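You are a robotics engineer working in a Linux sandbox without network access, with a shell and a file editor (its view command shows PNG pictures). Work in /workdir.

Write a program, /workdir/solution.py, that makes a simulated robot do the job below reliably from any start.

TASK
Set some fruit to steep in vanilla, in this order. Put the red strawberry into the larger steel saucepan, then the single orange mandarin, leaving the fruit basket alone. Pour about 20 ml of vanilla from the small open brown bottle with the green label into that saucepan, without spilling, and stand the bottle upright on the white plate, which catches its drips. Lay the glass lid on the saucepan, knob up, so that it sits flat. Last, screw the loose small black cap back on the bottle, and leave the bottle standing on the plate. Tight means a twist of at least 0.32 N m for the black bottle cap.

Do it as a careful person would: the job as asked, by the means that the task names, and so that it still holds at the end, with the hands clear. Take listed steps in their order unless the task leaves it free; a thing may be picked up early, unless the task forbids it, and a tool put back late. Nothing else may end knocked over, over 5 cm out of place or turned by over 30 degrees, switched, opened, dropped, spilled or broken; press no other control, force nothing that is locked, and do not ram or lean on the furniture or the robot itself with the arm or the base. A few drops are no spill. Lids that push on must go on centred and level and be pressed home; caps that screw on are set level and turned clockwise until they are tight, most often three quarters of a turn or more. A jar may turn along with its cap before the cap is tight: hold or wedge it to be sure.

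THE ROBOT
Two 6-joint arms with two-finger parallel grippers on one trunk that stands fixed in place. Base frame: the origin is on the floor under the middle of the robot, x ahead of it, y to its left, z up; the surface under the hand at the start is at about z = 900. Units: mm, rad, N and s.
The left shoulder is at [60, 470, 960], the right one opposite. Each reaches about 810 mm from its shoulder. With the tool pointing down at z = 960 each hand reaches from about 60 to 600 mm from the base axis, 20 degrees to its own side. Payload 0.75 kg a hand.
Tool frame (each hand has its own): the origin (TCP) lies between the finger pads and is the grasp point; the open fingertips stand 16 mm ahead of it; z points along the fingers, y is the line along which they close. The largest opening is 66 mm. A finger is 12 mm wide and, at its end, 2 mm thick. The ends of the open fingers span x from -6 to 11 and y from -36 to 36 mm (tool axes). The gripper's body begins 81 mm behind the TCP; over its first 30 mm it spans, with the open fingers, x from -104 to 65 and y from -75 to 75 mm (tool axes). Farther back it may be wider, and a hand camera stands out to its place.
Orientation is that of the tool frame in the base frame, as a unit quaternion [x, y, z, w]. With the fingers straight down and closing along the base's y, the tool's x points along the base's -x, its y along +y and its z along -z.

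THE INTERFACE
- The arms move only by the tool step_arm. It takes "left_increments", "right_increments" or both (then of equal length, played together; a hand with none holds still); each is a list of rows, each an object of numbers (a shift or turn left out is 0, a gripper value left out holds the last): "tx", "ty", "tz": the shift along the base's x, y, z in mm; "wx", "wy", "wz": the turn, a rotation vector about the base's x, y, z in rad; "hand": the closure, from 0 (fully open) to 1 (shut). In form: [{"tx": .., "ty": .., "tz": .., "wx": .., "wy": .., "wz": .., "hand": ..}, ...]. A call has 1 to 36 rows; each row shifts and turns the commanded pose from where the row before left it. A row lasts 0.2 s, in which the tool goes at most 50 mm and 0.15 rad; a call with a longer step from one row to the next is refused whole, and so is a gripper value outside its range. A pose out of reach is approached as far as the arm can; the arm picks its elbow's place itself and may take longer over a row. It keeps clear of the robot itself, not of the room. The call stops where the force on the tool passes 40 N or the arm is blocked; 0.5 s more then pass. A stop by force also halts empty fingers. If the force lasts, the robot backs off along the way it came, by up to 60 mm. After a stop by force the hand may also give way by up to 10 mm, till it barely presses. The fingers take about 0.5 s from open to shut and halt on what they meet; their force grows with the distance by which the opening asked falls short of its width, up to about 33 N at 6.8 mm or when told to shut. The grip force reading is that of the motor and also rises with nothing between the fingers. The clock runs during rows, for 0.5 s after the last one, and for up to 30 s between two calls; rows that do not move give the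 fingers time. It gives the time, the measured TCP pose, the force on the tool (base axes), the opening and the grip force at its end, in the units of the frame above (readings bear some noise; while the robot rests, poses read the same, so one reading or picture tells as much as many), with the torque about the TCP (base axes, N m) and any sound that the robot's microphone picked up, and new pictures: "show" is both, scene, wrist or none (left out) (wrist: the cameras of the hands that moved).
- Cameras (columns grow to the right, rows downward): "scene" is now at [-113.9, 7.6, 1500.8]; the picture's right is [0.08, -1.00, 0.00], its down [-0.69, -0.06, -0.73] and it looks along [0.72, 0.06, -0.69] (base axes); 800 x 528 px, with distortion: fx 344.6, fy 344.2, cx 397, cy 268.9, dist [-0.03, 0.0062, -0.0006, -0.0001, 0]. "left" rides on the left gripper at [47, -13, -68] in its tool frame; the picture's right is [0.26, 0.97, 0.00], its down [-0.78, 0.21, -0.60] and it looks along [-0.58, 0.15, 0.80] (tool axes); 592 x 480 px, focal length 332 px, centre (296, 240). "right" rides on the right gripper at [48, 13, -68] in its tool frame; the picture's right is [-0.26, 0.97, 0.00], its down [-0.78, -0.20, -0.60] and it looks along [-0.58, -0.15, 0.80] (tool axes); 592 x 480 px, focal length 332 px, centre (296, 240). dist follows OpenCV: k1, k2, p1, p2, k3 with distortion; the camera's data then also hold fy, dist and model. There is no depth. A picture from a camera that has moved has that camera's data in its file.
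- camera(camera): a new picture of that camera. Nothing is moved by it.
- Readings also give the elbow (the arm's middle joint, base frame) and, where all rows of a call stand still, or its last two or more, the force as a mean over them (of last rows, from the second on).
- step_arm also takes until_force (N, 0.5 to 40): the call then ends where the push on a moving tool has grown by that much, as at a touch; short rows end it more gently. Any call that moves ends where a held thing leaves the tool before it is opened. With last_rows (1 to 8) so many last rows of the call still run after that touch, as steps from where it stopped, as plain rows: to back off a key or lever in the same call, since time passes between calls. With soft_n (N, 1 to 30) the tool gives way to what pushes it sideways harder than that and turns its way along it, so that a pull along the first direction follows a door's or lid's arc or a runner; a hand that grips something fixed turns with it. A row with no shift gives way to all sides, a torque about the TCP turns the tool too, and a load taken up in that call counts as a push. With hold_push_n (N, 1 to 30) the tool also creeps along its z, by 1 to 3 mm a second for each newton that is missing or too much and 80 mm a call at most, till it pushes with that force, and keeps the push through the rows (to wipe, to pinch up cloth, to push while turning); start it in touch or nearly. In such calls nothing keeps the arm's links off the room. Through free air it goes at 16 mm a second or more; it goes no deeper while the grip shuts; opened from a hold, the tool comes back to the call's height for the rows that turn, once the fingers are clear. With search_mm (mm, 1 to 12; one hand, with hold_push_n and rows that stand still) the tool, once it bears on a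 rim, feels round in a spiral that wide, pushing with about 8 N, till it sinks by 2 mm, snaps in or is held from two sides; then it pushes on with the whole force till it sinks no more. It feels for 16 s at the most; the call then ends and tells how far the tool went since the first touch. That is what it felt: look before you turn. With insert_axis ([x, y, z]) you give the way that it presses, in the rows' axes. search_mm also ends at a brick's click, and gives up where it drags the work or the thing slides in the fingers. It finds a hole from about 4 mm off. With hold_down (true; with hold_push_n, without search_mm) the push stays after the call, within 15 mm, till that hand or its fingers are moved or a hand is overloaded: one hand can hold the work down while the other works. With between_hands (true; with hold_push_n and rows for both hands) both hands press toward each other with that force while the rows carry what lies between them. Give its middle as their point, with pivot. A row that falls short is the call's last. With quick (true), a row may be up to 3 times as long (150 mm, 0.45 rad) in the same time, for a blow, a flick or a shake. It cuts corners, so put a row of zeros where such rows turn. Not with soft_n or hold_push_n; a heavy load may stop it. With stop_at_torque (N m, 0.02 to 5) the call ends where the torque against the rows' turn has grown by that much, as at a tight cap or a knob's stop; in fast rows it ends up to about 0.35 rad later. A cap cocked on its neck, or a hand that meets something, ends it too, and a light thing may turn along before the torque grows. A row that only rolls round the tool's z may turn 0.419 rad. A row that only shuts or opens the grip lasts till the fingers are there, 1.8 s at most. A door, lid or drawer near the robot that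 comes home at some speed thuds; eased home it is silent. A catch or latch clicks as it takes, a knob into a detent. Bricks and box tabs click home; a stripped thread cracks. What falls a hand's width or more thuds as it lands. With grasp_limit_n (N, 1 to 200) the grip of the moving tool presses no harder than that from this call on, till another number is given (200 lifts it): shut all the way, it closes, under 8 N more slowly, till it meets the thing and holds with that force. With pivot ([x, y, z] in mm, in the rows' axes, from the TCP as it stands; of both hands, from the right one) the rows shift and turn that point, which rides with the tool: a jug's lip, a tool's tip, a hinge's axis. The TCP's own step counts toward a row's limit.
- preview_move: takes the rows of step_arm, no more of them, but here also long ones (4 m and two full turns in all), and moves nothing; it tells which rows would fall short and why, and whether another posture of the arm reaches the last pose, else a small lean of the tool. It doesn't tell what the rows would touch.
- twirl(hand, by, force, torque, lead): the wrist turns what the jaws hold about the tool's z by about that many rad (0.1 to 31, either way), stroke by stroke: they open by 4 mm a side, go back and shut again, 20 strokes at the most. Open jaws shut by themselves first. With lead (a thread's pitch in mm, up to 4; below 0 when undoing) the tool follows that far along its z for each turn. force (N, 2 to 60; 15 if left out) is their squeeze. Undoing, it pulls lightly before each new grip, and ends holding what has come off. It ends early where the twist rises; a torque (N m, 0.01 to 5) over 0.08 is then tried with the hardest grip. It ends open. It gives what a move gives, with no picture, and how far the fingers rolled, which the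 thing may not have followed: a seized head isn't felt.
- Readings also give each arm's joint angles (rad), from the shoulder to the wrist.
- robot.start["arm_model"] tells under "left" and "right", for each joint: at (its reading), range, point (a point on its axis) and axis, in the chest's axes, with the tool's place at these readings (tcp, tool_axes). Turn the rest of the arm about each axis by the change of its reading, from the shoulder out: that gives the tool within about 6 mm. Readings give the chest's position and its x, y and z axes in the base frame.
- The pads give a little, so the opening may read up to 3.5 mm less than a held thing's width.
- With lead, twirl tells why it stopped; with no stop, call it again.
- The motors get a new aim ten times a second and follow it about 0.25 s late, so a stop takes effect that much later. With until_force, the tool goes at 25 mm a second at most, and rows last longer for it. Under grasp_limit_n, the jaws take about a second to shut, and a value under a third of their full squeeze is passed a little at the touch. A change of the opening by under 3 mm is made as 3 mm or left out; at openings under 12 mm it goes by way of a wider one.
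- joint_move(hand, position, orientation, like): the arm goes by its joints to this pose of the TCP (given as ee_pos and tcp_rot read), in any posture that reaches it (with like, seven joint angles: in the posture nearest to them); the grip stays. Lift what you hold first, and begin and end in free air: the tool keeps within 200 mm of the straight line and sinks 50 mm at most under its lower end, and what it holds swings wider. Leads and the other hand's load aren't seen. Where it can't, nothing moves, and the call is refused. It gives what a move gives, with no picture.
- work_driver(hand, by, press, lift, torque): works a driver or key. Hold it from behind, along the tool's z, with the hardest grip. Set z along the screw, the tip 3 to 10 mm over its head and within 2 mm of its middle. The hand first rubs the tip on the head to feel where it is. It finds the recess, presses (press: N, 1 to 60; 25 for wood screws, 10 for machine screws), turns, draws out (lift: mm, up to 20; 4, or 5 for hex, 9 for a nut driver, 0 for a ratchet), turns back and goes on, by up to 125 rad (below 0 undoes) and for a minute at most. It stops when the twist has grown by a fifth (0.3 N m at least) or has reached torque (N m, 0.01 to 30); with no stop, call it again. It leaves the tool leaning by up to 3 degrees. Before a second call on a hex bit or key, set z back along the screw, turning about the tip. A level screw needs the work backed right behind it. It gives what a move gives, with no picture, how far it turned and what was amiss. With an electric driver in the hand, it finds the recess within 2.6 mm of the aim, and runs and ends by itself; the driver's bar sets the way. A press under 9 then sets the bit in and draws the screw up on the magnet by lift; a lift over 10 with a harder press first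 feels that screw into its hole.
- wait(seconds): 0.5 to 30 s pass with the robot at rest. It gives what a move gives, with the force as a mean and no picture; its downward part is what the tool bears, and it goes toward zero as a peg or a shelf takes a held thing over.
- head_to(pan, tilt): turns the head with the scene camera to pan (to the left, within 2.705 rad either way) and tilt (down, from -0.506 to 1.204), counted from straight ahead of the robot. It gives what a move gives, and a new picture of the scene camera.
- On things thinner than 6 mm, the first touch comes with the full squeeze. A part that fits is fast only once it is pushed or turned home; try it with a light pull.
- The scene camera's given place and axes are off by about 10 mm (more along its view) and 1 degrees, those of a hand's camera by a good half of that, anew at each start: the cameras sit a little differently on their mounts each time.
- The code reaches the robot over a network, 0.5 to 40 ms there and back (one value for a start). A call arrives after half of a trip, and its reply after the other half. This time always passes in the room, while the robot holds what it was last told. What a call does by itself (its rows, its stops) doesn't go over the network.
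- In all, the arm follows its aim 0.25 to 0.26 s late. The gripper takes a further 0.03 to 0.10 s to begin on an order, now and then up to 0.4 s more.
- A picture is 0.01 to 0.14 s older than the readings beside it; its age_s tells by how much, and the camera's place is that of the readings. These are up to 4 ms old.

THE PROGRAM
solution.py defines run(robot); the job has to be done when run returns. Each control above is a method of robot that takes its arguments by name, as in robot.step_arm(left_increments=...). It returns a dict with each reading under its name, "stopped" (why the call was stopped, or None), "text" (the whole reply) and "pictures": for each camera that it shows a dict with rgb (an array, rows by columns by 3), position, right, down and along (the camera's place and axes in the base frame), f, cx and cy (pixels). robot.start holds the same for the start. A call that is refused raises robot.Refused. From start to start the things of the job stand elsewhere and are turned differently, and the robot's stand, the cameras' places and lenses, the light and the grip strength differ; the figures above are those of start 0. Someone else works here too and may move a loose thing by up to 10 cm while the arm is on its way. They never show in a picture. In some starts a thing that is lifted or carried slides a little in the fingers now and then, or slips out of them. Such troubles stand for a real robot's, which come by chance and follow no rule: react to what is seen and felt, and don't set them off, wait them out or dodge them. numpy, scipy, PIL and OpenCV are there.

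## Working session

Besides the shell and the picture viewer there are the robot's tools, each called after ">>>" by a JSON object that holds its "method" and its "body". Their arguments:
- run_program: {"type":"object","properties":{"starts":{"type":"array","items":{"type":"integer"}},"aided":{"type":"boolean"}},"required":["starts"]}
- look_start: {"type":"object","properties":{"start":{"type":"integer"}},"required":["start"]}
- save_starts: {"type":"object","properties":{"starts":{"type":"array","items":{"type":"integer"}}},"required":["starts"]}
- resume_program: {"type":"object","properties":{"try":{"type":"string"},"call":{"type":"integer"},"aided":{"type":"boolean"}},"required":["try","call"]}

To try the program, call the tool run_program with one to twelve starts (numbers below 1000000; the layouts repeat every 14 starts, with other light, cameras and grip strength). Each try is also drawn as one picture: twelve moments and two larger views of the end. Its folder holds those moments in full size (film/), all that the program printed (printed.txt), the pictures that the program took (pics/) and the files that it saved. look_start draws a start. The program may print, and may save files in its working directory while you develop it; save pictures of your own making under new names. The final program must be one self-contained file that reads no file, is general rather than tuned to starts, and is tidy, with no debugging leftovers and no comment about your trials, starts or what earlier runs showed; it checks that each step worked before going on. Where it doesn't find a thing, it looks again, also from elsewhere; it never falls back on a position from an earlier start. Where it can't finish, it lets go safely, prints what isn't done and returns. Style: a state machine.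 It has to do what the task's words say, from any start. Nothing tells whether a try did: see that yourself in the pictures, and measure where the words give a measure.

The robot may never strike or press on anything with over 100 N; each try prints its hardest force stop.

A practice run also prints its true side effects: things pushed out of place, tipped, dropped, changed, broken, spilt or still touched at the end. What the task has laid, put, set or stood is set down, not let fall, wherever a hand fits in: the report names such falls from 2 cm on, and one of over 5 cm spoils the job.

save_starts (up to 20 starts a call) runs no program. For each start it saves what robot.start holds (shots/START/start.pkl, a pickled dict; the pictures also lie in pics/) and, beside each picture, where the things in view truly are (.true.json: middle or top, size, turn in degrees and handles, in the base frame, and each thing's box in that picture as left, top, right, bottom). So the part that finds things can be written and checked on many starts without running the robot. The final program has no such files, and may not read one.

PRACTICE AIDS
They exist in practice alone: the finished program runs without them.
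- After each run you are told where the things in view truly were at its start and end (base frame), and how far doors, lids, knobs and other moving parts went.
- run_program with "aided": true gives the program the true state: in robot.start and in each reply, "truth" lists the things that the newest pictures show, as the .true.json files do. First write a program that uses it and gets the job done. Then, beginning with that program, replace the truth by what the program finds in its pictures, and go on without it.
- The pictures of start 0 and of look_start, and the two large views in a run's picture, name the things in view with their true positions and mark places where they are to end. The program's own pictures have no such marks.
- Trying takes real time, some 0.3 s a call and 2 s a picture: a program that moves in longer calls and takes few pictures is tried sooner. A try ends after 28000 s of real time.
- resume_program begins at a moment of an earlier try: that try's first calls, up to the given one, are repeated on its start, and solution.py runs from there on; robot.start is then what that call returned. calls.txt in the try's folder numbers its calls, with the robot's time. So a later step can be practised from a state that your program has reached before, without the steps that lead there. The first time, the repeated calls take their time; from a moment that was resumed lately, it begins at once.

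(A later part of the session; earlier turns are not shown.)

```bash
cd /workdir/dev; cat parts/65_states.py
```

```text
# ----------------------------------------------------------------------------------------------
# The job as a state machine
# ----------------------------------------------------------------------------------------------

LOW_FALL = 20.0
MOST_PULLS = 5
ATTEMPTS, MOST_STEPS = 5, 90
POUR_RISE = 15.0        # how much higher the hand is while the bottle's foot swings over the rim
STROKE, MOST_STROKES = 1.2, 14
LEAST_TURN = 2.0        # a cap that binds sooner is cocked
BINDING_TWIST = 0.2
FIRM_TWIST = 0.52       # N m as read: the asked 0.32, the wrist's own friction and a margin
# The mouth's frame is turned so that the capping hand's bulk lies over the holding hand's wrist.
MOUTH = Pose(BOTTLE_HEIGHT * UP, rot_z(np.pi))
ROLL = np.array([0, 0, 0, 0, 0, 1.0])
STEPS = {"poured": "pour the vanilla", "stood": "stand the bottle on the plate",
         "covered": "lay the lid on the saucepan", "tight": "screw the cap on", "left": "leave the bottle on the plate"}


class Job(Worker):
    """Each state does one step, checks it and names the next state."""

    def __init__(self, robot):
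        super().__init__(robot)
        self.fruit = ["strawberry", "mandarin"]     # what has yet to go into the pan
        self.pan_home = None                        # where the pan stood at first
        self.pulls, self.pan_touched = 0, False
        self.planned_fall = 0.0
        self.onset = None                           # the bottle's tilt at which the vanilla began to run
        self.poured = 0.0                           # ml
        self.done = set()                           # of "calibrated", "seated" and the STEPS
        self.capper = None                          # the arm that has taken the cap
        self.cap_seat = None                        # the cap's pose, while the fingers are round it on the neck
        self.turned = 0.0                           # how far it has been turned there
        self.side = 1                               # to which side the pouring hand is turned
        self.failures = {}

    def next_state(self):
        """The state that carries on from what is done and what the hands hold."""
        loads = self.loads()
        if not self.room.places:
            return "survey" if "calibrated" in self.done else "calibrate"
        if self.pan_touched or not loads and self.drawing():
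            return "draw_pan"
        if self.fruit:
            return "lower_fruit" if self.fruit[0] in loads else "take_fruit"
        if "stood" not in self.done:
            return "take_bottle" if "bottle" not in loads else "stand_bottle" if "poured" in self.done else "pour"
        if "covered" not in self.done:
            return "lay_lid" if "lid" in loads else "take_lid"
        if "tight" in self.done:
            return "leave_bottle" if "bottle" in loads else "done" if "left" in self.done else "inspect"
        if "cap" not in loads and "seated" not in self.done:
            return "take_cap"
        if "bottle" not in loads:
            return "hold_bottle"
        return "seat_cap" if "cap" in loads else "return_to_cap" if self.cap_seat is None else "tighten_cap"

    def calibrate(self):
        turn = (0.35, 0.55, 0.2, 0.7, 0.45)[self.failures.get("calibrate", 0)]
        for hand, arm in self.arms.items():
            arm.swing(polar_pose(hand, turn * INWARD[hand], 380, 1220, 1.25))
            pictures = []
            for opening in (MAX_OPENING, 46, 26):
                arm.grip(opening)
                pictures.append(arm.picture())
                pictures[-1].clear[:] = True
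            arm.grip(MAX_OPENING)
            arm.mount = calibrate_mount(hand, pictures)
        self.done.add("calibrated")

    def survey(self):
        pictures = self.sweep(HANDS, Arm.picture, 1130 + 15 * self.failures.get("survey", 0))
        self.rig.map = CounterMap(pictures)
        pictures = [picture for picture in pictures if picture.located]
        self.rig.map.rescale(pictures, true_scale(pictures))
        note("survey", pictures)
        missing = [name for name in KINDS if self.sight(name, pictures) is None]
        if missing:
            self.room.places.clear()
            raise Trouble("not found: " + ", ".join(missing))
        self.pan_home = self.room.places["pan"]
        self.align_head()

    # ---- the fruit

    def drawing(self):
        """How to draw the pan nearer, if that is worth doing for what is still to go into it or onto it."""
        if self.pulls >= MOST_PULLS or "covered" in self.done or self.room.in_pan(self.room.places["lid"]):
            return None
        astray = self.pulls and flat_distance(self.room.places["pan"], self.pan_home) > PAN_LEEWAY + 4
        return plan_drawing(self.room, self.pan_home, -np.inf if astray else 10 if self.fruit else 55)

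    def draw_pan(self):
        """Draws the pan a little nearer by its rim; the state's next turn sees where it has got to."""
        self.seek("pan")
        self.pan_touched = False
        self.glance()
        drawing = self.drawing()
        if drawing is None:
            return
        hand, goal = drawing
        self.pulls += 1
        stance = plan_rim_pinch(self.room, hand, goal)
        if stance is None:
            raise Trouble("the pan's rim is out of reach")
        self.pan_touched = True
        stance = self.pinch("pan", stance)
        self.arms[hand].line(stance.at(goal).down, 25)
        note("drew", self.arms[hand], stance.at(goal))
        self.let_go(self.arms[hand])

    def take_fruit(self):
        name, room = self.fruit[0], self.room
        if room.in_pan(self.seek(name)):
            return self.next_fruit()
        self.glance()
        if self.drawing():
            return
        falls = {}
        for hand in HANDS:
            descent = plan_descent(room, hand, name, GRIPS[name].hold(0).place(GRIPS[name].height * UP))
            if descent:
                falls[hand] = max(descent.fall, LOW_FALL)
        if not falls:
            raise Trouble("the pan is out of reach")
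        hands = [hand for hand in falls if falls[hand] < min(falls.values()) + 4]
        grasps = list(filter(None, (plan_grasp(room, hand, name) for hand in hands)))
        if not grasps:
            return self.hand_over(name, hands[0])
        self.planned_fall = min(falls.values())
        self.take(name, min(grasps, key=lambda grasp: grasp.cost))

    def review_pan(self, arm, state):
        """Glances at the pan before the arm takes its load there; after a failure, looks more closely."""
        if self.failures.get(state):
            self.step_aside(arm)
            self.seek("pan", OTHER[arm.hand])
            self.alone(arm.hand)
        self.glance()
        return self.room.places["pan"]

    def lower_fruit(self):
        name, room = self.fruit[0], self.room
        arm = self.holder(name)
        self.review_pan(arm, "lower_fruit")
        centre = arm.held.place(GRIPS[name].height * UP)
        for _ in range(2):
            descent = plan_descent(room, arm.hand, name, centre)
            if descent is None or descent.fall > self.planned_fall + 15:
                self.set_down(arm)
                raise Trouble("the pan has moved out of this hand's reach")
            self.travel(arm, descent.poses[0])
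            self.feel_hold(arm)
            pan = room.places["pan"]
            if flat_distance(self.align(arm, "pan"), pan) < 1.5:
                break
        arm.settle(descent.poses[0], within=2)
        arm.move(arm.through(descent.poses[1:], 50))
        arm.settle(descent.poses[-1], within=3, tries=2)
        note("descended", arm, descent)
        arm.load = None
        arm.grip(min(arm.opening + 12, MAX_OPENING))
        arm.move(arm.through(descent.poses[-2::-1], 70))
        room.places[name] = at_height(descent.poses[-1].place(centre), pan[2] + PAN_FLOOR)
        if not room.in_pan(self.seek(name, arm.hand)):
            raise Trouble(f"the {name} is not in the pan")
        self.next_fruit()

    def next_fruit(self):
        self.stowed.add(self.fruit.pop(0))
        self.failures.clear()

    # ---- the vanilla

    def take_bottle(self):
        room, options = self.room, []
        self.seek("bottle")
        self.glance()
        held = GRIPS["bottle"].hold(GRIPS["bottle"].tilts[0])
        for hand in HANDS:
            for side in (-1, 1):
                pouring = plan_pouring(room, hand, held, side)
                if pouring is not None:
                    like = forearm_roll(hand, pouring.upright)
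                    grasp = plan_grasp(room, hand, "bottle", like)
                    options.append((pouring.cost + (grasp.cost if grasp else 10), hand, side, like, grasp))
        note("pour options", [(round(o[0], 1), o[1], o[2], round(o[3], 1)) for o in options])
        if not options:
            raise Trouble("the pan is out of reach")
        _, hand, self.side, like, grasp = min(options, key=lambda option: option[0])
        if grasp is None:
            return self.hand_over("bottle", hand, like)
        self.take("bottle", grasp)

    def pour(self):
        arm, room = self.holder("bottle"), self.room
        watcher = self.arms[OTHER[arm.hand]]
        self.check_hold(arm)
        if arm.held.local(GRIPS["bottle"].pinch)[2] > GRIPS["bottle"].height + 6:
            self.set_down(arm)
            raise Trouble("the bottle has slid down in the fingers")
        pan, held = self.review_pan(arm, "pour"), arm.held
        pouring = plan_pouring(room, arm.hand, held, self.side)
        if pouring is None:
            self.set_down(arm)
            raise Trouble("the pan has moved out of this hand's reach")
        self.alone(arm.hand)
        self.travel(arm, pouring.pose(0, POUR_RISE))
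        swept = np.vstack([arm.bulk()] + [pose.place(arm.skin()) for pose in pouring.poses()])
        floor = pan + PAN_FLOOR * UP + np.vstack([radius * radials(FULL_CIRCLE[::4]) for radius in (25, 45, 60, 70)])
        self.travel(watcher, plan_watch(watcher.hand, pan, floor, swept, pouring.poses()[-2].place(arm.skin())))
        self.confirm_pan(watcher, pan)
        self.check_hold(arm)
        if np.linalg.norm(arm.held.p - held.p) > 5:
            raise Trouble("the bottle has slid in the fingers")
        arm.line(pouring.pose(1.0, POUR_RISE), 70)
        arm.line(pouring.pose(1.0), 40)
        arm.settle(pouring.pose(1.0), within=4)
        self.dose(arm, watcher, pouring.way)
        self.tip(arm, pouring.way, 55, 60)
        self.rig.call("wait", seconds=1.5)
        arm.line(pouring.pose(1.0, POUR_RISE), 40)
        self.tip(arm, pouring.way, 0, 30)
        note("keep", "after", watcher.picture())

    def confirm_pan(self, watcher, planned):
        pan = self.sight("pan", [self.view(watcher)])
        if pan is None or flat_distance(pan, planned) > 12:
            raise Trouble("the pan has moved")
        return pan

    def tip(self, arm, way, degrees, speed):
        """Rolls the wrist alone till the bottle is tilted so far, at so many degrees a second."""
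        rolls = way * np.linspace(-2.2, 1.8, 101)
        tilts = np.degrees([bottle_tilt(rolled(arm.pose, roll), arm.held) for roll in rolls])
        rising = slice(tilts.argmin(), tilts.argmin() + 55)
        roll = np.interp(degrees, tilts[rising], rolls[rising])
        shares = eased(int(np.degrees(abs(roll)) / (0.2 * speed)) + 1)
        arm.move(arm.joints + np.outer(shares * roll, ROLL))

    def dose(self, arm, watcher, way):
        """Tips the bottle on in small steps till drops show in the pan, and then by the wanted amount."""
        def tilt():
            return np.degrees(bottle_tilt(arm.pose, arm.held))

        def stains():
            self.feel_hold(arm)
            bottle = (arm.pose @ arm.held).place(load_skin("bottle"))
            picture = watcher.picture()
            area = lookout.stains(picture, np.split(bottle, 2) + arm.parts()[:4])
            note("pouring", picture, tilt(), area, np.split(bottle, 2) + arm.parts()[:4])
            return area

        self.tip(arm, way, DRY_TILT - 5, 18)
        dry = [self.view(watcher)]
        for _ in range(2):
            arm.roll(way * np.radians(DRY_TILT - tilt()) * len(dry) / 2, 3)
            dry.append(watcher.picture())
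        lookout, seen = Lookout(dry, self.room.places["pan"]), []
        note("dry", dry, self.room.places["pan"])
        while self.onset is None:
            if tilt() > LAST_TILT or len(seen) > 2 * (LAST_TILT - DRY_TILT) / TILT_STEP:
                raise Trouble("no vanilla comes from the bottle")
            arm.roll(way * np.radians(TILT_STEP))
            seen.append((tilt(), stains()))
            if seen[-1][1] > SURE_STAINS:
                self.onset = next(angle for angle, area in seen[-4:] if area > FIRST_STAINS)
        last = self.onset + (WANTED_ML - FIRST_ML) / ML_PER_DEGREE
        for _ in range(8):
            if tilt() > last - 0.15:
                break
            arm.roll(way * np.radians(max(0.8 * (last - tilt()), 0.2)), int(3 * (last - tilt())) + 1)
        self.rig.call("wait", seconds=4)
        if seen and stains() < WET_STAINS:
            self.onset = None
            raise Trouble("too little vanilla shows in the pan")
        self.poured = FIRST_ML + ML_PER_DEGREE * (tilt() - self.onset)
        self.done.add("poured")

    def stand_bottle(self):
        arm = self.holder("bottle")
        self.seek("plate", OTHER[arm.hand])
        self.sight("cap", [self.view(self.arms[OTHER[arm.hand]])])
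        self.alone(arm.hand)
        self.glance()
        stance = plan_standing(self.room, arm.hand, arm.held, arm.joints[3])
        if stance is None:
            raise Trouble("there is no room for the bottle on the plate")
        self.put(arm, stance)
        if not self.room.on_plate(self.room.places["bottle"]):
            raise Trouble("the bottle does not stand on the plate")
        self.done.add("stood")

    # ---- the lid

    def take_lid(self):
        room, options = self.room, []
        self.seek("lid")
        self.glance()
        for hand in HANDS:
            for tilt in GRIPS["lid"].tilts:
                held = GRIPS["lid"].hold(tilt)
                laying = plan_stance(with_thing(room, "pan", None), hand, "lid", room.places["pan"] + LID_SEAT * UP, held)
                grasp = laying and plan_stance(room, hand, "lid", room.places["lid"], held,
                                               forearm_roll(hand, laying.down))
                if grasp:
                    options.append((grasp.cost + laying.cost + 1.5 * tilt, grasp))
        if not options:
            raise Trouble("the lid is out of reach")
        self.take("lid", min(options, key=lambda option: option[0])[1])

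    def lay_lid(self):
        arm, room = self.holder("lid"), self.room
        watcher = self.arms[OTHER[arm.hand]]
        seat = self.review_pan(arm, "lay_lid") + LID_SEAT * UP
        stance = plan_stance(with_thing(room, "pan", None), arm.hand, "lid", seat, arm.held, arm.joints[3])
        if stance is None:
            self.set_down(arm)
            raise Trouble("the pan has moved out of this hand's reach")
        if (bearing(arm.hand, arm.pose.p) - bearing(arm.hand, seat)) * INWARD[arm.hand] > -0.12:
            self.step_aside(arm)
        hand_points = hand_skin(arm.hand, MAX_OPENING)
        swept = np.vstack([pose.place(hand_points) for pose in (stance.down, stance.up, stance.back)]
                          + [forearm_skin(arm.hand, arm.solve(stance.up))])
        ring = stance.place + LID_RIM * radials(FULL_CIRCLE) + LID_RIM_HEIGHT * UP
        self.travel(watcher, plan_watch(watcher.hand, room.places["pan"], ring, swept, stance.down.place(hand_points)))
        stance = stance.at(self.confirm_pan(watcher, room.places["pan"]) + LID_SEAT * UP)
        self.travel(arm, stance.up)
        for _ in range(3):
            self.hover_lid(arm, watcher, stance)
            arm.line(stance.down.shifted(-2 * UP), 20)
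            note("lowered", arm, stance)
            if self.lid_sits(self.watch_lid(watcher, arm.pose @ arm.held, arm.wobble(stance.place))):
                break
        self.let_go(arm)
        lid = self.watch_lid(watcher, Pose(stance.place), np.diag([4, 4, 2, 0.03, 0.03, 0]))
        room.places["lid"] = lid.p
        if not self.lid_sits(lid):
            raise Trouble("the lid does not sit flat")
        self.stowed |= {"lid", "pan"}
        self.done.add("covered")

    def watch_lid(self, watcher, guess, basis):
        picture = self.view(watcher)
        lid, support, visible = fit_outline([picture], lid_outline, guess, basis)
        note("lid", picture, lid, self.room.places["pan"], support, visible)
        if not picture.located or support < 0.45 or visible < 0.2:
            raise Trouble("the lid is not to be seen over the pan")
        return lid

    def hover_lid(self, arm, watcher, stance):
        """Brings the lid just over the rim, and centres it by what the other hand sees."""
        near = leaned_out(arm.hand, stance.down.shifted(11 * UP))
        for _ in range(5):
            self.feel_hold(arm)
            lid = self.watch_lid(watcher, arm.pose @ arm.held, arm.wobble(stance.place))
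            arm.believe(lid @ arm.held.inverse())
            if flat_distance(lid.p, stance.place) < 1.0 and 7 < lid.p[2] - stance.place[2] < 15:
                return
            arm.line(near, 30)
            arm.settle(near, within=0.7, along=UP, point=arm.held.p)

    def lid_sits(self, lid):
        pan = self.room.places["pan"]
        return flat_distance(lid.p, pan) < 3 and lid.p[2] < pan[2] + LID_SEAT + 2

    # ---- the cap

    def take_cap(self):
        room, options = self.room, []
        self.seek("cap")
        self.glance()
        for hand in HANDS:
            grasp = plan_grasp(room, hand, "cap")
            if grasp is not None:
                options.append((grasp.cost + 10 * capping_place(room, hand)[1], grasp))
        if not options:
            self.done.discard("stood")
            raise Trouble("the bottle leaves no room to take the cap")
        self.capper = self.arms[self.take("cap", min(options, key=lambda option: option[0])[1]).hand]

    def hold_bottle(self):
        room, holder = self.room, self.arms[OTHER[self.capper.hand]]
        self.travel(self.capper, self.rest_pose(self.capper.hand))
        self.seek("plate", holder.hand)
        self.seek("bottle", holder.hand)
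        bottle, _ = capping_place(room, self.capper.hand)
        stance = plan_stance(with_thing(room, "cap", None), holder.hand, "bottle", room.places["bottle"],
                             STEADYING, onward=[bottle.p, room.places["plate"] + PLATE_FLOOR * UP])
        if stance is None:
            raise Trouble("the bottle is out of reach")
        self.take("bottle", stance, lift=False)

    def facing(self, holder):
        """The turn of the held bottle about the upright."""
        axes = (holder.pose @ holder.held).R
        return Pose(R=rot_z(np.arctan2(axes[1, 0], axes[0, 0])))

    def shift_bottle(self, arm, bottle):
        """Moves the held bottle to another place and lean on the plate, barely lifting it."""
        goal = bottle @ self.facing(arm) @ arm.held.inverse()
        lift = 5 if self.room.on_plate(self.room.places["bottle"]) else 35
        if np.linalg.norm(goal.p - arm.pose.p) > 4:
            arm.move(arm.through([arm.pose.shifted(lift * UP), goal.shifted(lift * UP)], 40))
            arm.settle(goal.shifted(3 * UP), within=2, along=UP)
        arm.line(goal.shifted(-4 * UP), 15)
        note("shifted", (arm.pose @ arm.held).p, bottle.p)
        self.room.places["bottle"] = at_height((arm.pose @ arm.held).p, bottle.p[2])

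    def find_mouth(self, outline):
        """Brings the bottle within the capping hand's reach, which then looks twice at its mouth."""
        capper, holder, pictures = self.capper, self.holder("bottle"), []
        mouth = self.facing(holder) @ MOUTH
        tools = mouth @ Pose(10 * UP) @ capper.held.inverse(), mouth @ TWISTING.inverse()
        self.shift_bottle(holder, capping_place(self.room, capper.hand, tools)[0])
        guess = holder.pose @ holder.held @ MOUTH
        for side in (-18, 18):
            self.travel(capper, leaned_out(capper.hand, guess @ Pose([14, side, 30]) @ capper.held.inverse()), 80)
            pictures.append(capper.look())
            if capper.load:
                self.feel_hold(capper)
                pictures[-1] = pictures[-1].hiding((capper.pose @ capper.held).place(1.05 * load_skin("cap")))
        pictures = [picture for picture in pictures if picture.located]
        mouth, support, visible = fit_outline(pictures, outline, guess, np.diag([4, 4, 1, 0, 0, 0])[:, :3], 0.3)
        note("mouth", pictures, guess, mouth, support, visible)
        if visible < 0.5 or capper.load and support < 0.35:
            raise Trouble("the bottle's mouth is not to be seen")
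        return mouth

    def seat_cap(self):
        capper, mouth = self.capper, self.find_mouth(mouth_outline)
        self.check_hold(capper)
        axis = mouth.R[:, 2]

        def tool(height):
            return mouth @ Pose(height * UP) @ capper.held.inverse()
        capper.line(tool(10), 40)
        capper.settle(tool(5), within=1.0, along=axis, point=capper.held.p)
        capper.look()
        capper.settle(tool(4), within=0.6, along=axis, point=capper.held.p)
        for _ in range(4):
            capper.line(tool(-CAP_SEAT - 4), 15)
            self.feel_hold(capper)
            capper.look()
            depth = -mouth.local((capper.pose @ capper.held).p)[2]
            note("seating", mouth.local((capper.pose @ capper.held).p))
            if depth > CAP_SEAT - 1.5:
                break
        else:
            raise Trouble("the cap does not go onto the neck")
        capper.load = None
        capper.grip(GRIPS["cap"].width + 10)
        self.cap_seat, self.turned = mouth @ Pose(-min(depth, CAP_SEAT + 2) * UP), 0.0
        self.done.add("seated")

    def return_to_cap(self):
        """Brings the fingers back round the cap, after they have lost it on the neck."""
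        capper = self.capper
        capper.held = TWISTING
        capper.grip(MAX_OPENING)
        seat = self.find_mouth(capped_outline) @ Pose(-(CAP_SEAT + 2) * UP)
        for height in (15, 0):
            tool = seat @ Pose(height * UP) @ TWISTING.inverse()
            capper.line(leaned_out(capper.hand, tool), 40)
        capper.settle(tool, within=1.2, point=TWISTING.p)
        self.cap_seat = seat

    def feel_cap(self):
        width = self.capper.opening
        if abs(width - GRIPS["cap"].width) > 2.5:
            self.cap_seat = None
            if 10 < width < GRIPS["cap"].width:
                self.done.discard("seated")
            raise Trouble("the fingers have lost the cap" if "seated" in self.done else "the bottle's neck is bare")

    def stroke(self, way):
        """Takes the cap anew and turns it, pressing lightly. Tells whether it may have bound."""
        capper, start = self.capper, rolled(self.cap_seat @ TWISTING.inverse(), -way * STROKE / 2)
        capper.grip(GRIPS["cap"].width + 10, rows=1)
        capper.line(start, 300)
        capper.settle(start, within=1.2, point=TWISTING.p, tries=2)
        capper.grip(0, rows=1)
        self.feel_cap()
        first = capper.joints
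        pressed = capper.solve(capper.pose.shifted(-1.5 * (way > 0) * self.cap_seat.R[:, 2]))
        stopped = capper.play(pressed + np.outer(np.linspace(0, way * STROKE, 13), ROLL),
                              stop_at_torque=0.3 if way > 0 else 1.0)
        note("stroke", capper, 0, stopped)
        self.turned += capper.joints[5] - first[5]
        self.feel_cap()
        return bool(stopped) or capper.twist > BINDING_TWIST

    def wrench(self, twist):
        """Turns the cap on by small steps; tells whether it takes this twist."""
        for _ in range(14):
            self.capper.play([self.capper.joints + 0.02 * ROLL], still=3)
            note("stroke", self.capper, 0, None)
            self.feel_cap()
            if self.capper.twist > twist:
                return True
        return False

    def tighten_cap(self):
        for _ in range(MOST_STROKES):
            self.feel_hold(self.holder("bottle"))
            if not self.stroke(1):
                continue
            if self.turned > LEAST_TURN and self.wrench(FIRM_TWIST):
                return self.done.add("tight")
            if self.turned <= LEAST_TURN and self.wrench(BINDING_TWIST + 0.1):
                break
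        for _ in range(min(int(self.turned / STROKE) + 1, 5)):
            self.stroke(-1)
        self.capper.load, self.capper.held, self.cap_seat = "cap", TWISTING, None
        self.done.discard("seated")
        raise Trouble("the cap does not run on its thread")

    def leave_bottle(self):
        holder = self.holder("bottle")
        self.rise(self.arms[OTHER[holder.hand]])
        self.alone(holder.hand)
        self.shift_bottle(holder, Pose(self.room.places["plate"] + PLATE_FLOOR * UP))
        self.let_go(holder)

    def inspect(self):
        if not self.room.on_plate(self.seek("bottle")):
            self.done.discard("stood")
            raise Trouble("the bottle does not stand on the plate")
        self.done.add("left")

    # ---- when a step has not worked

    def recover(self):
        """Brings the hands into free air, without what has slipped from them."""
        for arm in self.arms.values():
            if arm.load and not self.still_holds(arm):
                arm.load = None
        capping = "stood" in self.done and ("cap" in self.loads() or self.cap_seat is not None)
        for arm in sorted(self.arms.values(), key=lambda arm: -arm.pose.p[2]):
            if arm.load == "bottle" and "stood" not in self.done:
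                self.tip(arm, 1, 0, 45)
            elif arm.load == "bottle":
                if not capping:
                    self.leave_bottle()
                continue
            self.rise(arm)

    def set_down(self, arm):
        """Stands the load where it came from, or else on a free spot."""
        name, room = arm.load, self.room
        spots = [spot for spot in (room.places[name], *room.free_spots(name))
                 if room.is_free(name, spot) and (name == "cap" or name in FRUIT or not room.on_plate(spot))]
        stance = next(filter(None, (plan_stance(room, arm.hand, name, spot, arm.held, arm.joints[3])
                                    for spot in spots)), None)
        if stance is None:
            raise Trouble(f"there is no place to set the {name} down")
        self.alone(arm.hand)
        self.lower(arm, stance)
        self.let_go(arm)

    def clear_hands(self):
        """Sets down what is held, the bottle first, and takes the hands out of the way."""
        arms = sorted(self.arms.values(), key=lambda arm: -arm.pose.p[2])
        moves = [lambda arm=arm: self.travel(arm, self.rest_pose(arm.hand)) for arm in arms if arm.load != "bottle"]
        for arm in sorted(arms, key=lambda arm: arm.load != "bottle"):
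            if arm.load:
                standing = arm.load == "bottle" and "stood" in self.done
                moves += [self.leave_bottle if standing else lambda arm=arm: self.set_down(arm),
                          lambda arm=arm: self.travel(arm, self.rest_pose(arm.hand))]
        for move in moves:
            try:
                move()
            except Trouble as trouble:
                print(f"While clearing the hands: {trouble}.")

    def left_undone(self):
        return ([f"put the {name} into the saucepan" for name in self.fruit]
                + [text for step, text in STEPS.items() if step not in self.done])

    def work(self):
        state = self.next_state()
        for _ in range(MOST_STEPS):
            note("state", state)
            try:
                getattr(self, state)()
                state = self.next_state()
            except (Trouble, np.linalg.LinAlgError, cv2.error) as trouble:
                print(f"{state}: {trouble}")
                note("trouble", state, trouble)
                self.failures[state] = self.failures.get(state, 0) + 1
                if self.failures[state] > ATTEMPTS:
                    break
                state = "recover"
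            if state == "done":
                break
        self.clear_hands()
        undone = self.left_undone()
        print("Not done: " + "; ".join(undone) + "." if undone else f"Done, with about {self.poured:.0f} ml poured.")


def run(robot):
    Job(robot).work()
```

```bash
cd /workdir/dev; cat parts/60_job.py parts/57_gauge.py
```

```text
# ----------------------------------------------------------------------------------------------
# Skills: looking, travelling, taking and putting
# ----------------------------------------------------------------------------------------------

SAFE_HEIGHT = COUNTER + 100.0      # hands and loads travel above this, over the kitchen's clutter


class Worker:
    def __init__(self, robot):
        self.rig, self.room = Rig(robot), Room()
        self.arms = self.rig.arms
        self.head_error = np.zeros(6)
        self.stowed = set()     # what lies in the pan or on another thing

    def loads(self):
        return [arm.load for arm in self.arms.values() if arm.load]

    # ---- looking

    def sight(self, name, pictures, within=140):
        """Looks for a thing near its last place, and notes where it is."""
        known = self.room.places.get(name)
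        if name == "cap" and "bottle" in self.room.places and "bottle" not in self.loads():
            pictures = [picture.hiding(self.room.places["bottle"] + load_skin("bottle")) for picture in pictures]
        ways = [lambda: self.by_outline(name, pictures, known, within)]
        if name in FRUIT and known is not None:
            ways.insert(0 if self.room.in_pan(known) else 1, lambda: self.by_colour_in_pan(name, pictures))
        place = next((place for place in (way() for way in ways) if place is not None), None)
        note("sight", name, pictures, place)
        if place is not None:
            self.room.update(name, place)
        return place

    def by_outline(self, name, pictures, known, within):
        floor = COUNTER + PLATE_FLOOR * (name == "cap") if known is None else self.room.floor(name, known)
        place = find(name, pictures, floor, known, within)
        if place is not None and abs(self.room.floor(name, place) - floor) > 1:
            return find(name, pictures, self.room.floor(name, place), place, 25)
        return place

    def by_colour_in_pan(self, name, pictures):
        """In the pan a fruit may be half hidden; outside it, the steel may mirror it."""
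        for picture in pictures:
            for guess in KINDS[name].guesses([picture], COUNTER + PAN_FLOOR):
                if over_pan_wall(self.room.places["pan"], picture.pose.p, guess + GRIPS[name].height * UP):
                    return guess
        return None

    def view(self, arm):
        """A picture of the hand's camera, less what its load and the other arm hide."""
        picture = arm.look().hiding(*self.arms[OTHER[arm.hand]].parts()[:4])
        return picture.hiding((arm.pose @ arm.held).place(load_skin(arm.load))) if arm.load in SMALL else picture

    def head_picture(self):
        picture = Picture(self.rig.call("camera", camera="scene")["pictures"]["scene"])
        picture.pose = picture.pose.nudged(self.head_error)
        loads = [(arm.pose @ arm.held).place(load_skin(arm.load)) for arm in self.arms.values() if arm.load]
        return picture.hiding(*loads, *(part for arm in self.arms.values() for part in arm.parts()))

    def align_head(self):
        """Finds the scene camera's error from the things whose places are known."""
        picture, points, pixels = self.head_picture(), np.zeros((0, 3)), np.zeros((0, 2))
        for name, place in self.room.places.items():
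            seen = find(name, [picture], place[2], place, 60)
            if seen is not None:
                points = np.vstack([points, place + KINDS[name].middle * UP])
                pixels = np.vstack([pixels, picture.project(seen + KINDS[name].middle * UP)])

        def misfit(step):
            gaps = picture.project(points, picture.pose.nudged(step)) - pixels
            return np.r_[gaps.ravel() / 0.5, step / [12, 12, 12, 0.02, 0.02, 0.02]]
        step = least_squares(misfit, np.zeros(6), loss="soft_l1", x_scale="jac").x
        self.head_error = self.head_error + step
        note("head", len(points), step * [1, 1, 1, 57, 57, 57], misfit(step)[:-6] / 2)
        note("keep", "head", picture)

    def glance(self):
        """Notes where somebody has moved things to, as far as the scene camera shows it."""
        picture, room = self.head_picture(), self.room
        for name, place in room.places.items():
            if name == "cap" or name in self.stowed or name in self.loads():
                continue
            _, support, visible = KINDS[name].fit([picture], Pose(place), sliding(2.5))
            if visible > 0.7 and support < 0.42:
                seen = find(name, [picture], place[2], place, least=support + 0.15)
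                if seen is not None and flat_distance(seen, place) > 12:
                    room.update(name, at_height(seen, room.floor(name, seen)))
                note("glance", name, place, seen, support)
        note("keep", "glance", picture)

    def sweep(self, hands, look, z=1130):
        """Pictures of the whole counter: a near row, and a far one with the hand rolled over."""
        pictures = []
        for hand in hands:
            arm, side = self.alone(hand), INWARD[hand]
            for pose in ([polar_pose(hand, side * yaw, 330, z, -0.1) for yaw in (0.25, 0.6, 0.95)]
                         + [polar_pose(hand, side * yaw, 600, z, 0.8, side * 2.95) for yaw in (0.9, 0.6, 0.3)]):
                self.travel(arm, leaned_out(hand, pose))
                pictures.append(look(arm))
        return pictures

    def seek(self, name, hand=None):
        """Finds a thing anew: from near its last place, from beside that, then all over the counter."""
        known = self.room.places[name]
        free = [hand for hand in HANDS if not self.arms[hand].load]
        hand = hand or min(free, key=lambda hand: flat_distance(known, SHOULDER[hand]))
        arm = self.alone(hand)
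        views = [overhead(hand, known), overhead(hand, known, 100, 0.1)]
        if name == "pan" or not self.room.in_pan(known):
            views = [vantage(hand, known), views[0], vantage(hand, known, 0.25), views[1]]
        for pose in views:
            self.travel(arm, pose)
            if self.sight(name, [self.view(arm)]) is not None:
                return self.room.places[name]
        if self.sight(name, self.sweep(free, self.view), within=2000) is None:
            raise Trouble(f"the {name} is nowhere to be seen")
        return self.room.places[name]

    def align(self, arm, name):
        """Corrects the hand's pose and a near thing's place against each other."""
        picture, place = self.view(arm), self.room.places[name]
        basis = sliding(4)
        if name in FRUIT:
            # Seen from the side, an uneven shape tells little about its distance.
            toward = unit(place - picture.pose.p) * [1, 1, 0]
            basis[:3] -= 0.95 * np.outer(toward, toward @ basis[:3])
        else:
            basis = np.c_[basis, 0.3 * arm.wobble(place)] if picture.located else np.c_[basis / 2, arm.wobble(place)]
        pose, support, visible = KINDS[name].fit([picture], Pose(place), basis)
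        note("align", arm, name, picture, place, pose, support, visible)
        if support < 0.5 or visible < 0.12:
            raise Trouble(f"the {name} is not where it was")
        if picture.located:
            place = at_height(pose.p, place[2])
            self.room.update(name, place)
        arm.believe(Pose(place) @ pose.inverse() @ arm.pose)
        return place

    def holder(self, name):
        for arm in self.arms.values():
            if arm.load == name:
                return arm
        raise Trouble(f"no hand holds the {name}")

    def still_holds(self, arm):
        return GRIPS[arm.load].fits(arm.opening)

    def feel_hold(self, arm):
        if not self.still_holds(arm):
            raise Trouble(f"the {arm.load} has left the fingers")

    def check_hold(self, arm):
        """Makes sure that the thing is still in the fingers, and sees how it sits there."""
        self.feel_hold(arm)
        picture, kind, grip = arm.look(), KINDS[arm.load], GRIPS[arm.load]
        if arm.load in FRUIT:
            return
        picture.pose = arm.mount
        down = -UP @ arm.pose.R * [1, 0, 1]
        play = about(np.diag([1.5, 0.6, 1.5, 0.01, grip.swivel, 0.01]), arm.held.place(grip.height * UP), arm.held.p)
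        needed = 0.75 if arm.load == "cap" else 0.55
        for guess in [arm.held.shifted(slide * down) for slide in np.arange(0, grip.height / 2, 9)]:
            held, support, visible = fit_outline([picture], kind.outline, guess, np.c_[np.r_[3 * down, 0, 0, 0], play],
                                                 kind.slack)
            note("hold", arm, picture, held, support, visible)
            if support > needed and visible > 0.2:
                arm.held = held
            needed = max(needed, support + 0.1, 0.65)
            if support > 0.7:
                break

    # ---- moving

    def rest_pose(self, hand):
        return polar_pose(hand, 0.15 * INWARD[hand], 300, 1160, 0)

    def alone(self, hand):
        """The arm, once the other one has gone out of its way (if that holds nothing)."""
        other = self.arms[OTHER[hand]]
        if not other.load and np.linalg.norm(other.pose.p - self.rest_pose(other.hand).p) > 40:
            self.travel(other, self.rest_pose(other.hand))
        return self.arms[hand]

    def step_aside(self, arm):
        """Swings a loaded arm to its own side, so that the other one can look."""
        self.alone(arm.hand)
        self.rise(arm)
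        self.travel(arm, arm.pose.turned((0.25 * INWARD[arm.hand] - arm.joints[0]) * UP, SHOULDER[arm.hand]))

    def travel(self, arm, goal, speed=None):
        """Swings the arm to the pose; where something is in the way, it first goes straight up."""
        speed = speed or (130 if arm.load else 220)
        rise = self.free_arc(arm, goal) if self.room.places else 0.0
        if rise is None:
            self.rise(arm)
            rise = self.free_arc(arm, goal)
        if rise is None:
            raise Trouble(f"the {arm.hand} arm finds no free way")
        arm.move(arm.arc_to(goal, speed, rise))

    def free_arc(self, arm, goal):
        """The least rise of the shoulder with which the swing to the pose clears everything, or None."""
        other = cKDTree(self.arms[OTHER[arm.hand]].bulk())

        def margins(q):
            points = arm.bulk(q)
            apart = other.query(points, distance_upper_bound=40)[0].min()
            return np.array([points[:, 2].min(), min(self.room.clearance(points, [arm.load]), apart)])

        def is_free(q):
            pose = forward(arm.hand, q).shifted(arm.rest)
            needed = [margin + flat_distance(pose.p, end) * np.array([0.8, 0.15]) - [15, 3] for end, margin in ends]
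            level = arm.load not in ("bottle", "lid") or bottle_tilt(pose, arm.held) < 0.7
            return level and np.all(margins(q) >= np.min(needed + [[SAFE_HEIGHT, 25]], 0))

        ends = [(arm.pose.p, margins(arm.joints)), (goal.p, margins(arm.solve(goal)))]
        return next((rise for rise in (0, 0.07, 0.14, 0.24, 0.36, 0.5)
                     if all(map(is_free, arm.arc_to(goal, 110, rise)))), None)

    def rise(self, arm):
        """Straight up out of whatever the hand is near; an empty one opens a little first."""
        if not arm.load:
            arm.grip(min(arm.opening + 24, MAX_OPENING))
        height = np.clip(SAFE_HEIGHT + 90 - arm.pose.p[2], 0, 110)
        if height > 5:
            arm.move(arm.through([leaned_out(arm.hand, arm.pose.shifted(share * height * UP), 0.6)
                                  for share in (0.25, 0.5, 0.75, 1)], 60))

    # ---- handling

    def pinch(self, name, stance):
        """Shuts the fingers on a thing that has just been seen, following it if it stands a little elsewhere."""
        arm, grip = self.alone(stance.hand), GRIPS[name]
        if arm.opening < MAX_OPENING - 1.5:
            arm.grip(MAX_OPENING)
        self.travel(arm, stance.back)
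        stance = stance.at(self.align(arm, name))
        axis = stance.down.R[:, 2]
        before = leaned_out(arm.hand, stance.down.shifted(-28 * axis))
        arm.line(before, 60)
        arm.settle(before, within=2, along=axis)
        arm.line(leaned_out(arm.hand, stance.down.shifted(-4 * axis)), 45)
        stance = stance.at(self.align(arm, name))
        arm.settle(stance.down, within=grip.precision)
        width = arm.grip(0, grip.force, 7 if grip.force < 8 else 3)
        note("took", arm, name, stance)
        if not grip.fits(width):
            raise Trouble(f"the fingers missed the {name}")
        return stance

    def take(self, name, stance, lift=True):
        arm, grip, stance = self.arms[stance.hand], GRIPS[name], self.pinch(name, stance)
        seen = arm.pose.inverse() @ Pose(stance.place, rot_z(stance.yaw))
        arm.load, arm.held = name, Pose(seen.p - [0, seen.place(grip.height * UP)[1], 0], seen.R)
        if lift:
            arm.line(stance.up, 50)
        self.check_hold(arm)
        return stance

    def lower(self, arm, stance):
        """Sets the load down at the stance's place and keeps hold of it."""
        self.travel(arm, stance.up)
        self.check_hold(arm)
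        stance = stance.at(stance.place, arm.held)
        near = leaned_out(arm.hand, stance.down.shifted(8 * UP))
        arm.line(near, 40)
        arm.settle(near, within=1.8, along=UP)
        arm.line(stance.down.shifted(-2 * UP), 20)
        self.room.places[arm.load] = at_height((arm.pose @ arm.held).p, stance.place[2])
        note("lowered", arm, stance)

    def let_go(self, arm):
        """Opens the fingers and draws them back."""
        arm.load = None
        arm.grip(MAX_OPENING)
        arm.line(leaned_out(arm.hand, arm.pose.shifted(-STANDOFF * arm.pose.R[:, 2]), 0.5), 70)

    def put(self, arm, stance):
        name = arm.load
        self.lower(arm, stance)
        self.let_go(arm)
        self.align(arm, name)

    def hand_over(self, name, taker, like=0.0):
        """Has the other arm stand a thing where the taker reaches it."""
        giver, room = OTHER[taker], self.room
        grasp = plan_grasp(room, giver, name)
        options = []
        for spot in room.free_spots(name) if grasp else ():
            there = with_thing(room, name, spot)
            if flat_distance(spot, SHOULDER[taker]) > flat_distance(grasp.place, SHOULDER[taker]) - 20:
                continue
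            if name == "bottle" and room.on_plate(spot):
                continue
            stance = plan_stance(room, giver, name, spot, grasp.held, forearm_roll(giver, grasp.down))
            if stance is None and name != "bottle":
                stance = plan_grasp(there, giver, name)
                if stance is not None:
                    again = plan_stance(room, giver, name, grasp.place, stance.held)
                    grasp, stance = (again, stance) if again else (grasp, None)
            onward = stance and plan_grasp(there, taker, name, like)
            if onward:
                options.append((stance.cost + onward.cost + 0.1 * len(options), grasp, stance))
            if len(options) > 5:
                break
        if not options:
            raise Trouble(f"the {name} is out of reach")
        _, grasp, stance = min(options, key=lambda option: option[0])
        self.take(name, grasp)
        self.put(self.arms[giver], stance)


# ----------------------------------------------------------------------------------------------
# Measuring the vanilla: from its first drops on, the bottle gives an even amount for each degree
# ----------------------------------------------------------------------------------------------

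WANTED_ML = 20.0
ML_PER_DEGREE = 5.0
DRY_TILT, LAST_TILT, TILT_STEP = 77.0, 100.0, 0.4     # degrees
FIRST_STAINS, FIRST_ML = 40.0, 3.0    # when so many square mm are stained, so much is on its way
SURE_STAINS, WET_STAINS = 200.0, 500.0


class Lookout:
    """Compares pictures of a resting camera with some of the dry pan."""

    def __init__(self, dry_pictures, pan):
        self.dry = dry_pictures[0]
        self.before = np.min([self.lightness(picture) for picture in dry_pictures], 0)
        opening = pan + PAN_HEIGHT * UP + (PAN_INSIDE - 6) * radials(FULL_CIRCLE)
        self.inside = self.dry.clear & ~self.dry.hiding(opening).clear
        self.pixel_area = (np.linalg.norm(self.dry.pose.p - pan) / self.dry.f) ** 2

    @staticmethod
    def lightness(picture):
        return np.log(cv2.GaussianBlur(picture.grey, (0, 0), 0.7) + 12)

    def stains(self, picture, in_front):
        """The area of the new dark spots in the pan, beside what the clouds of points in front hide."""
        self.inside &= cv2.erode(self.dry.hiding(*in_front).clear.astype(np.uint8), np.ones((15, 15))) > 0
        now = self.lightness(picture)
        shade = cv2.blur((self.before - now) * self.inside, (31, 31))
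        darker = cv2.erode(self.before, np.ones((3, 3))) - now - np.maximum(shade, 0)
        return self.pixel_area * np.sum(darker[self.inside] > 0.2)
```

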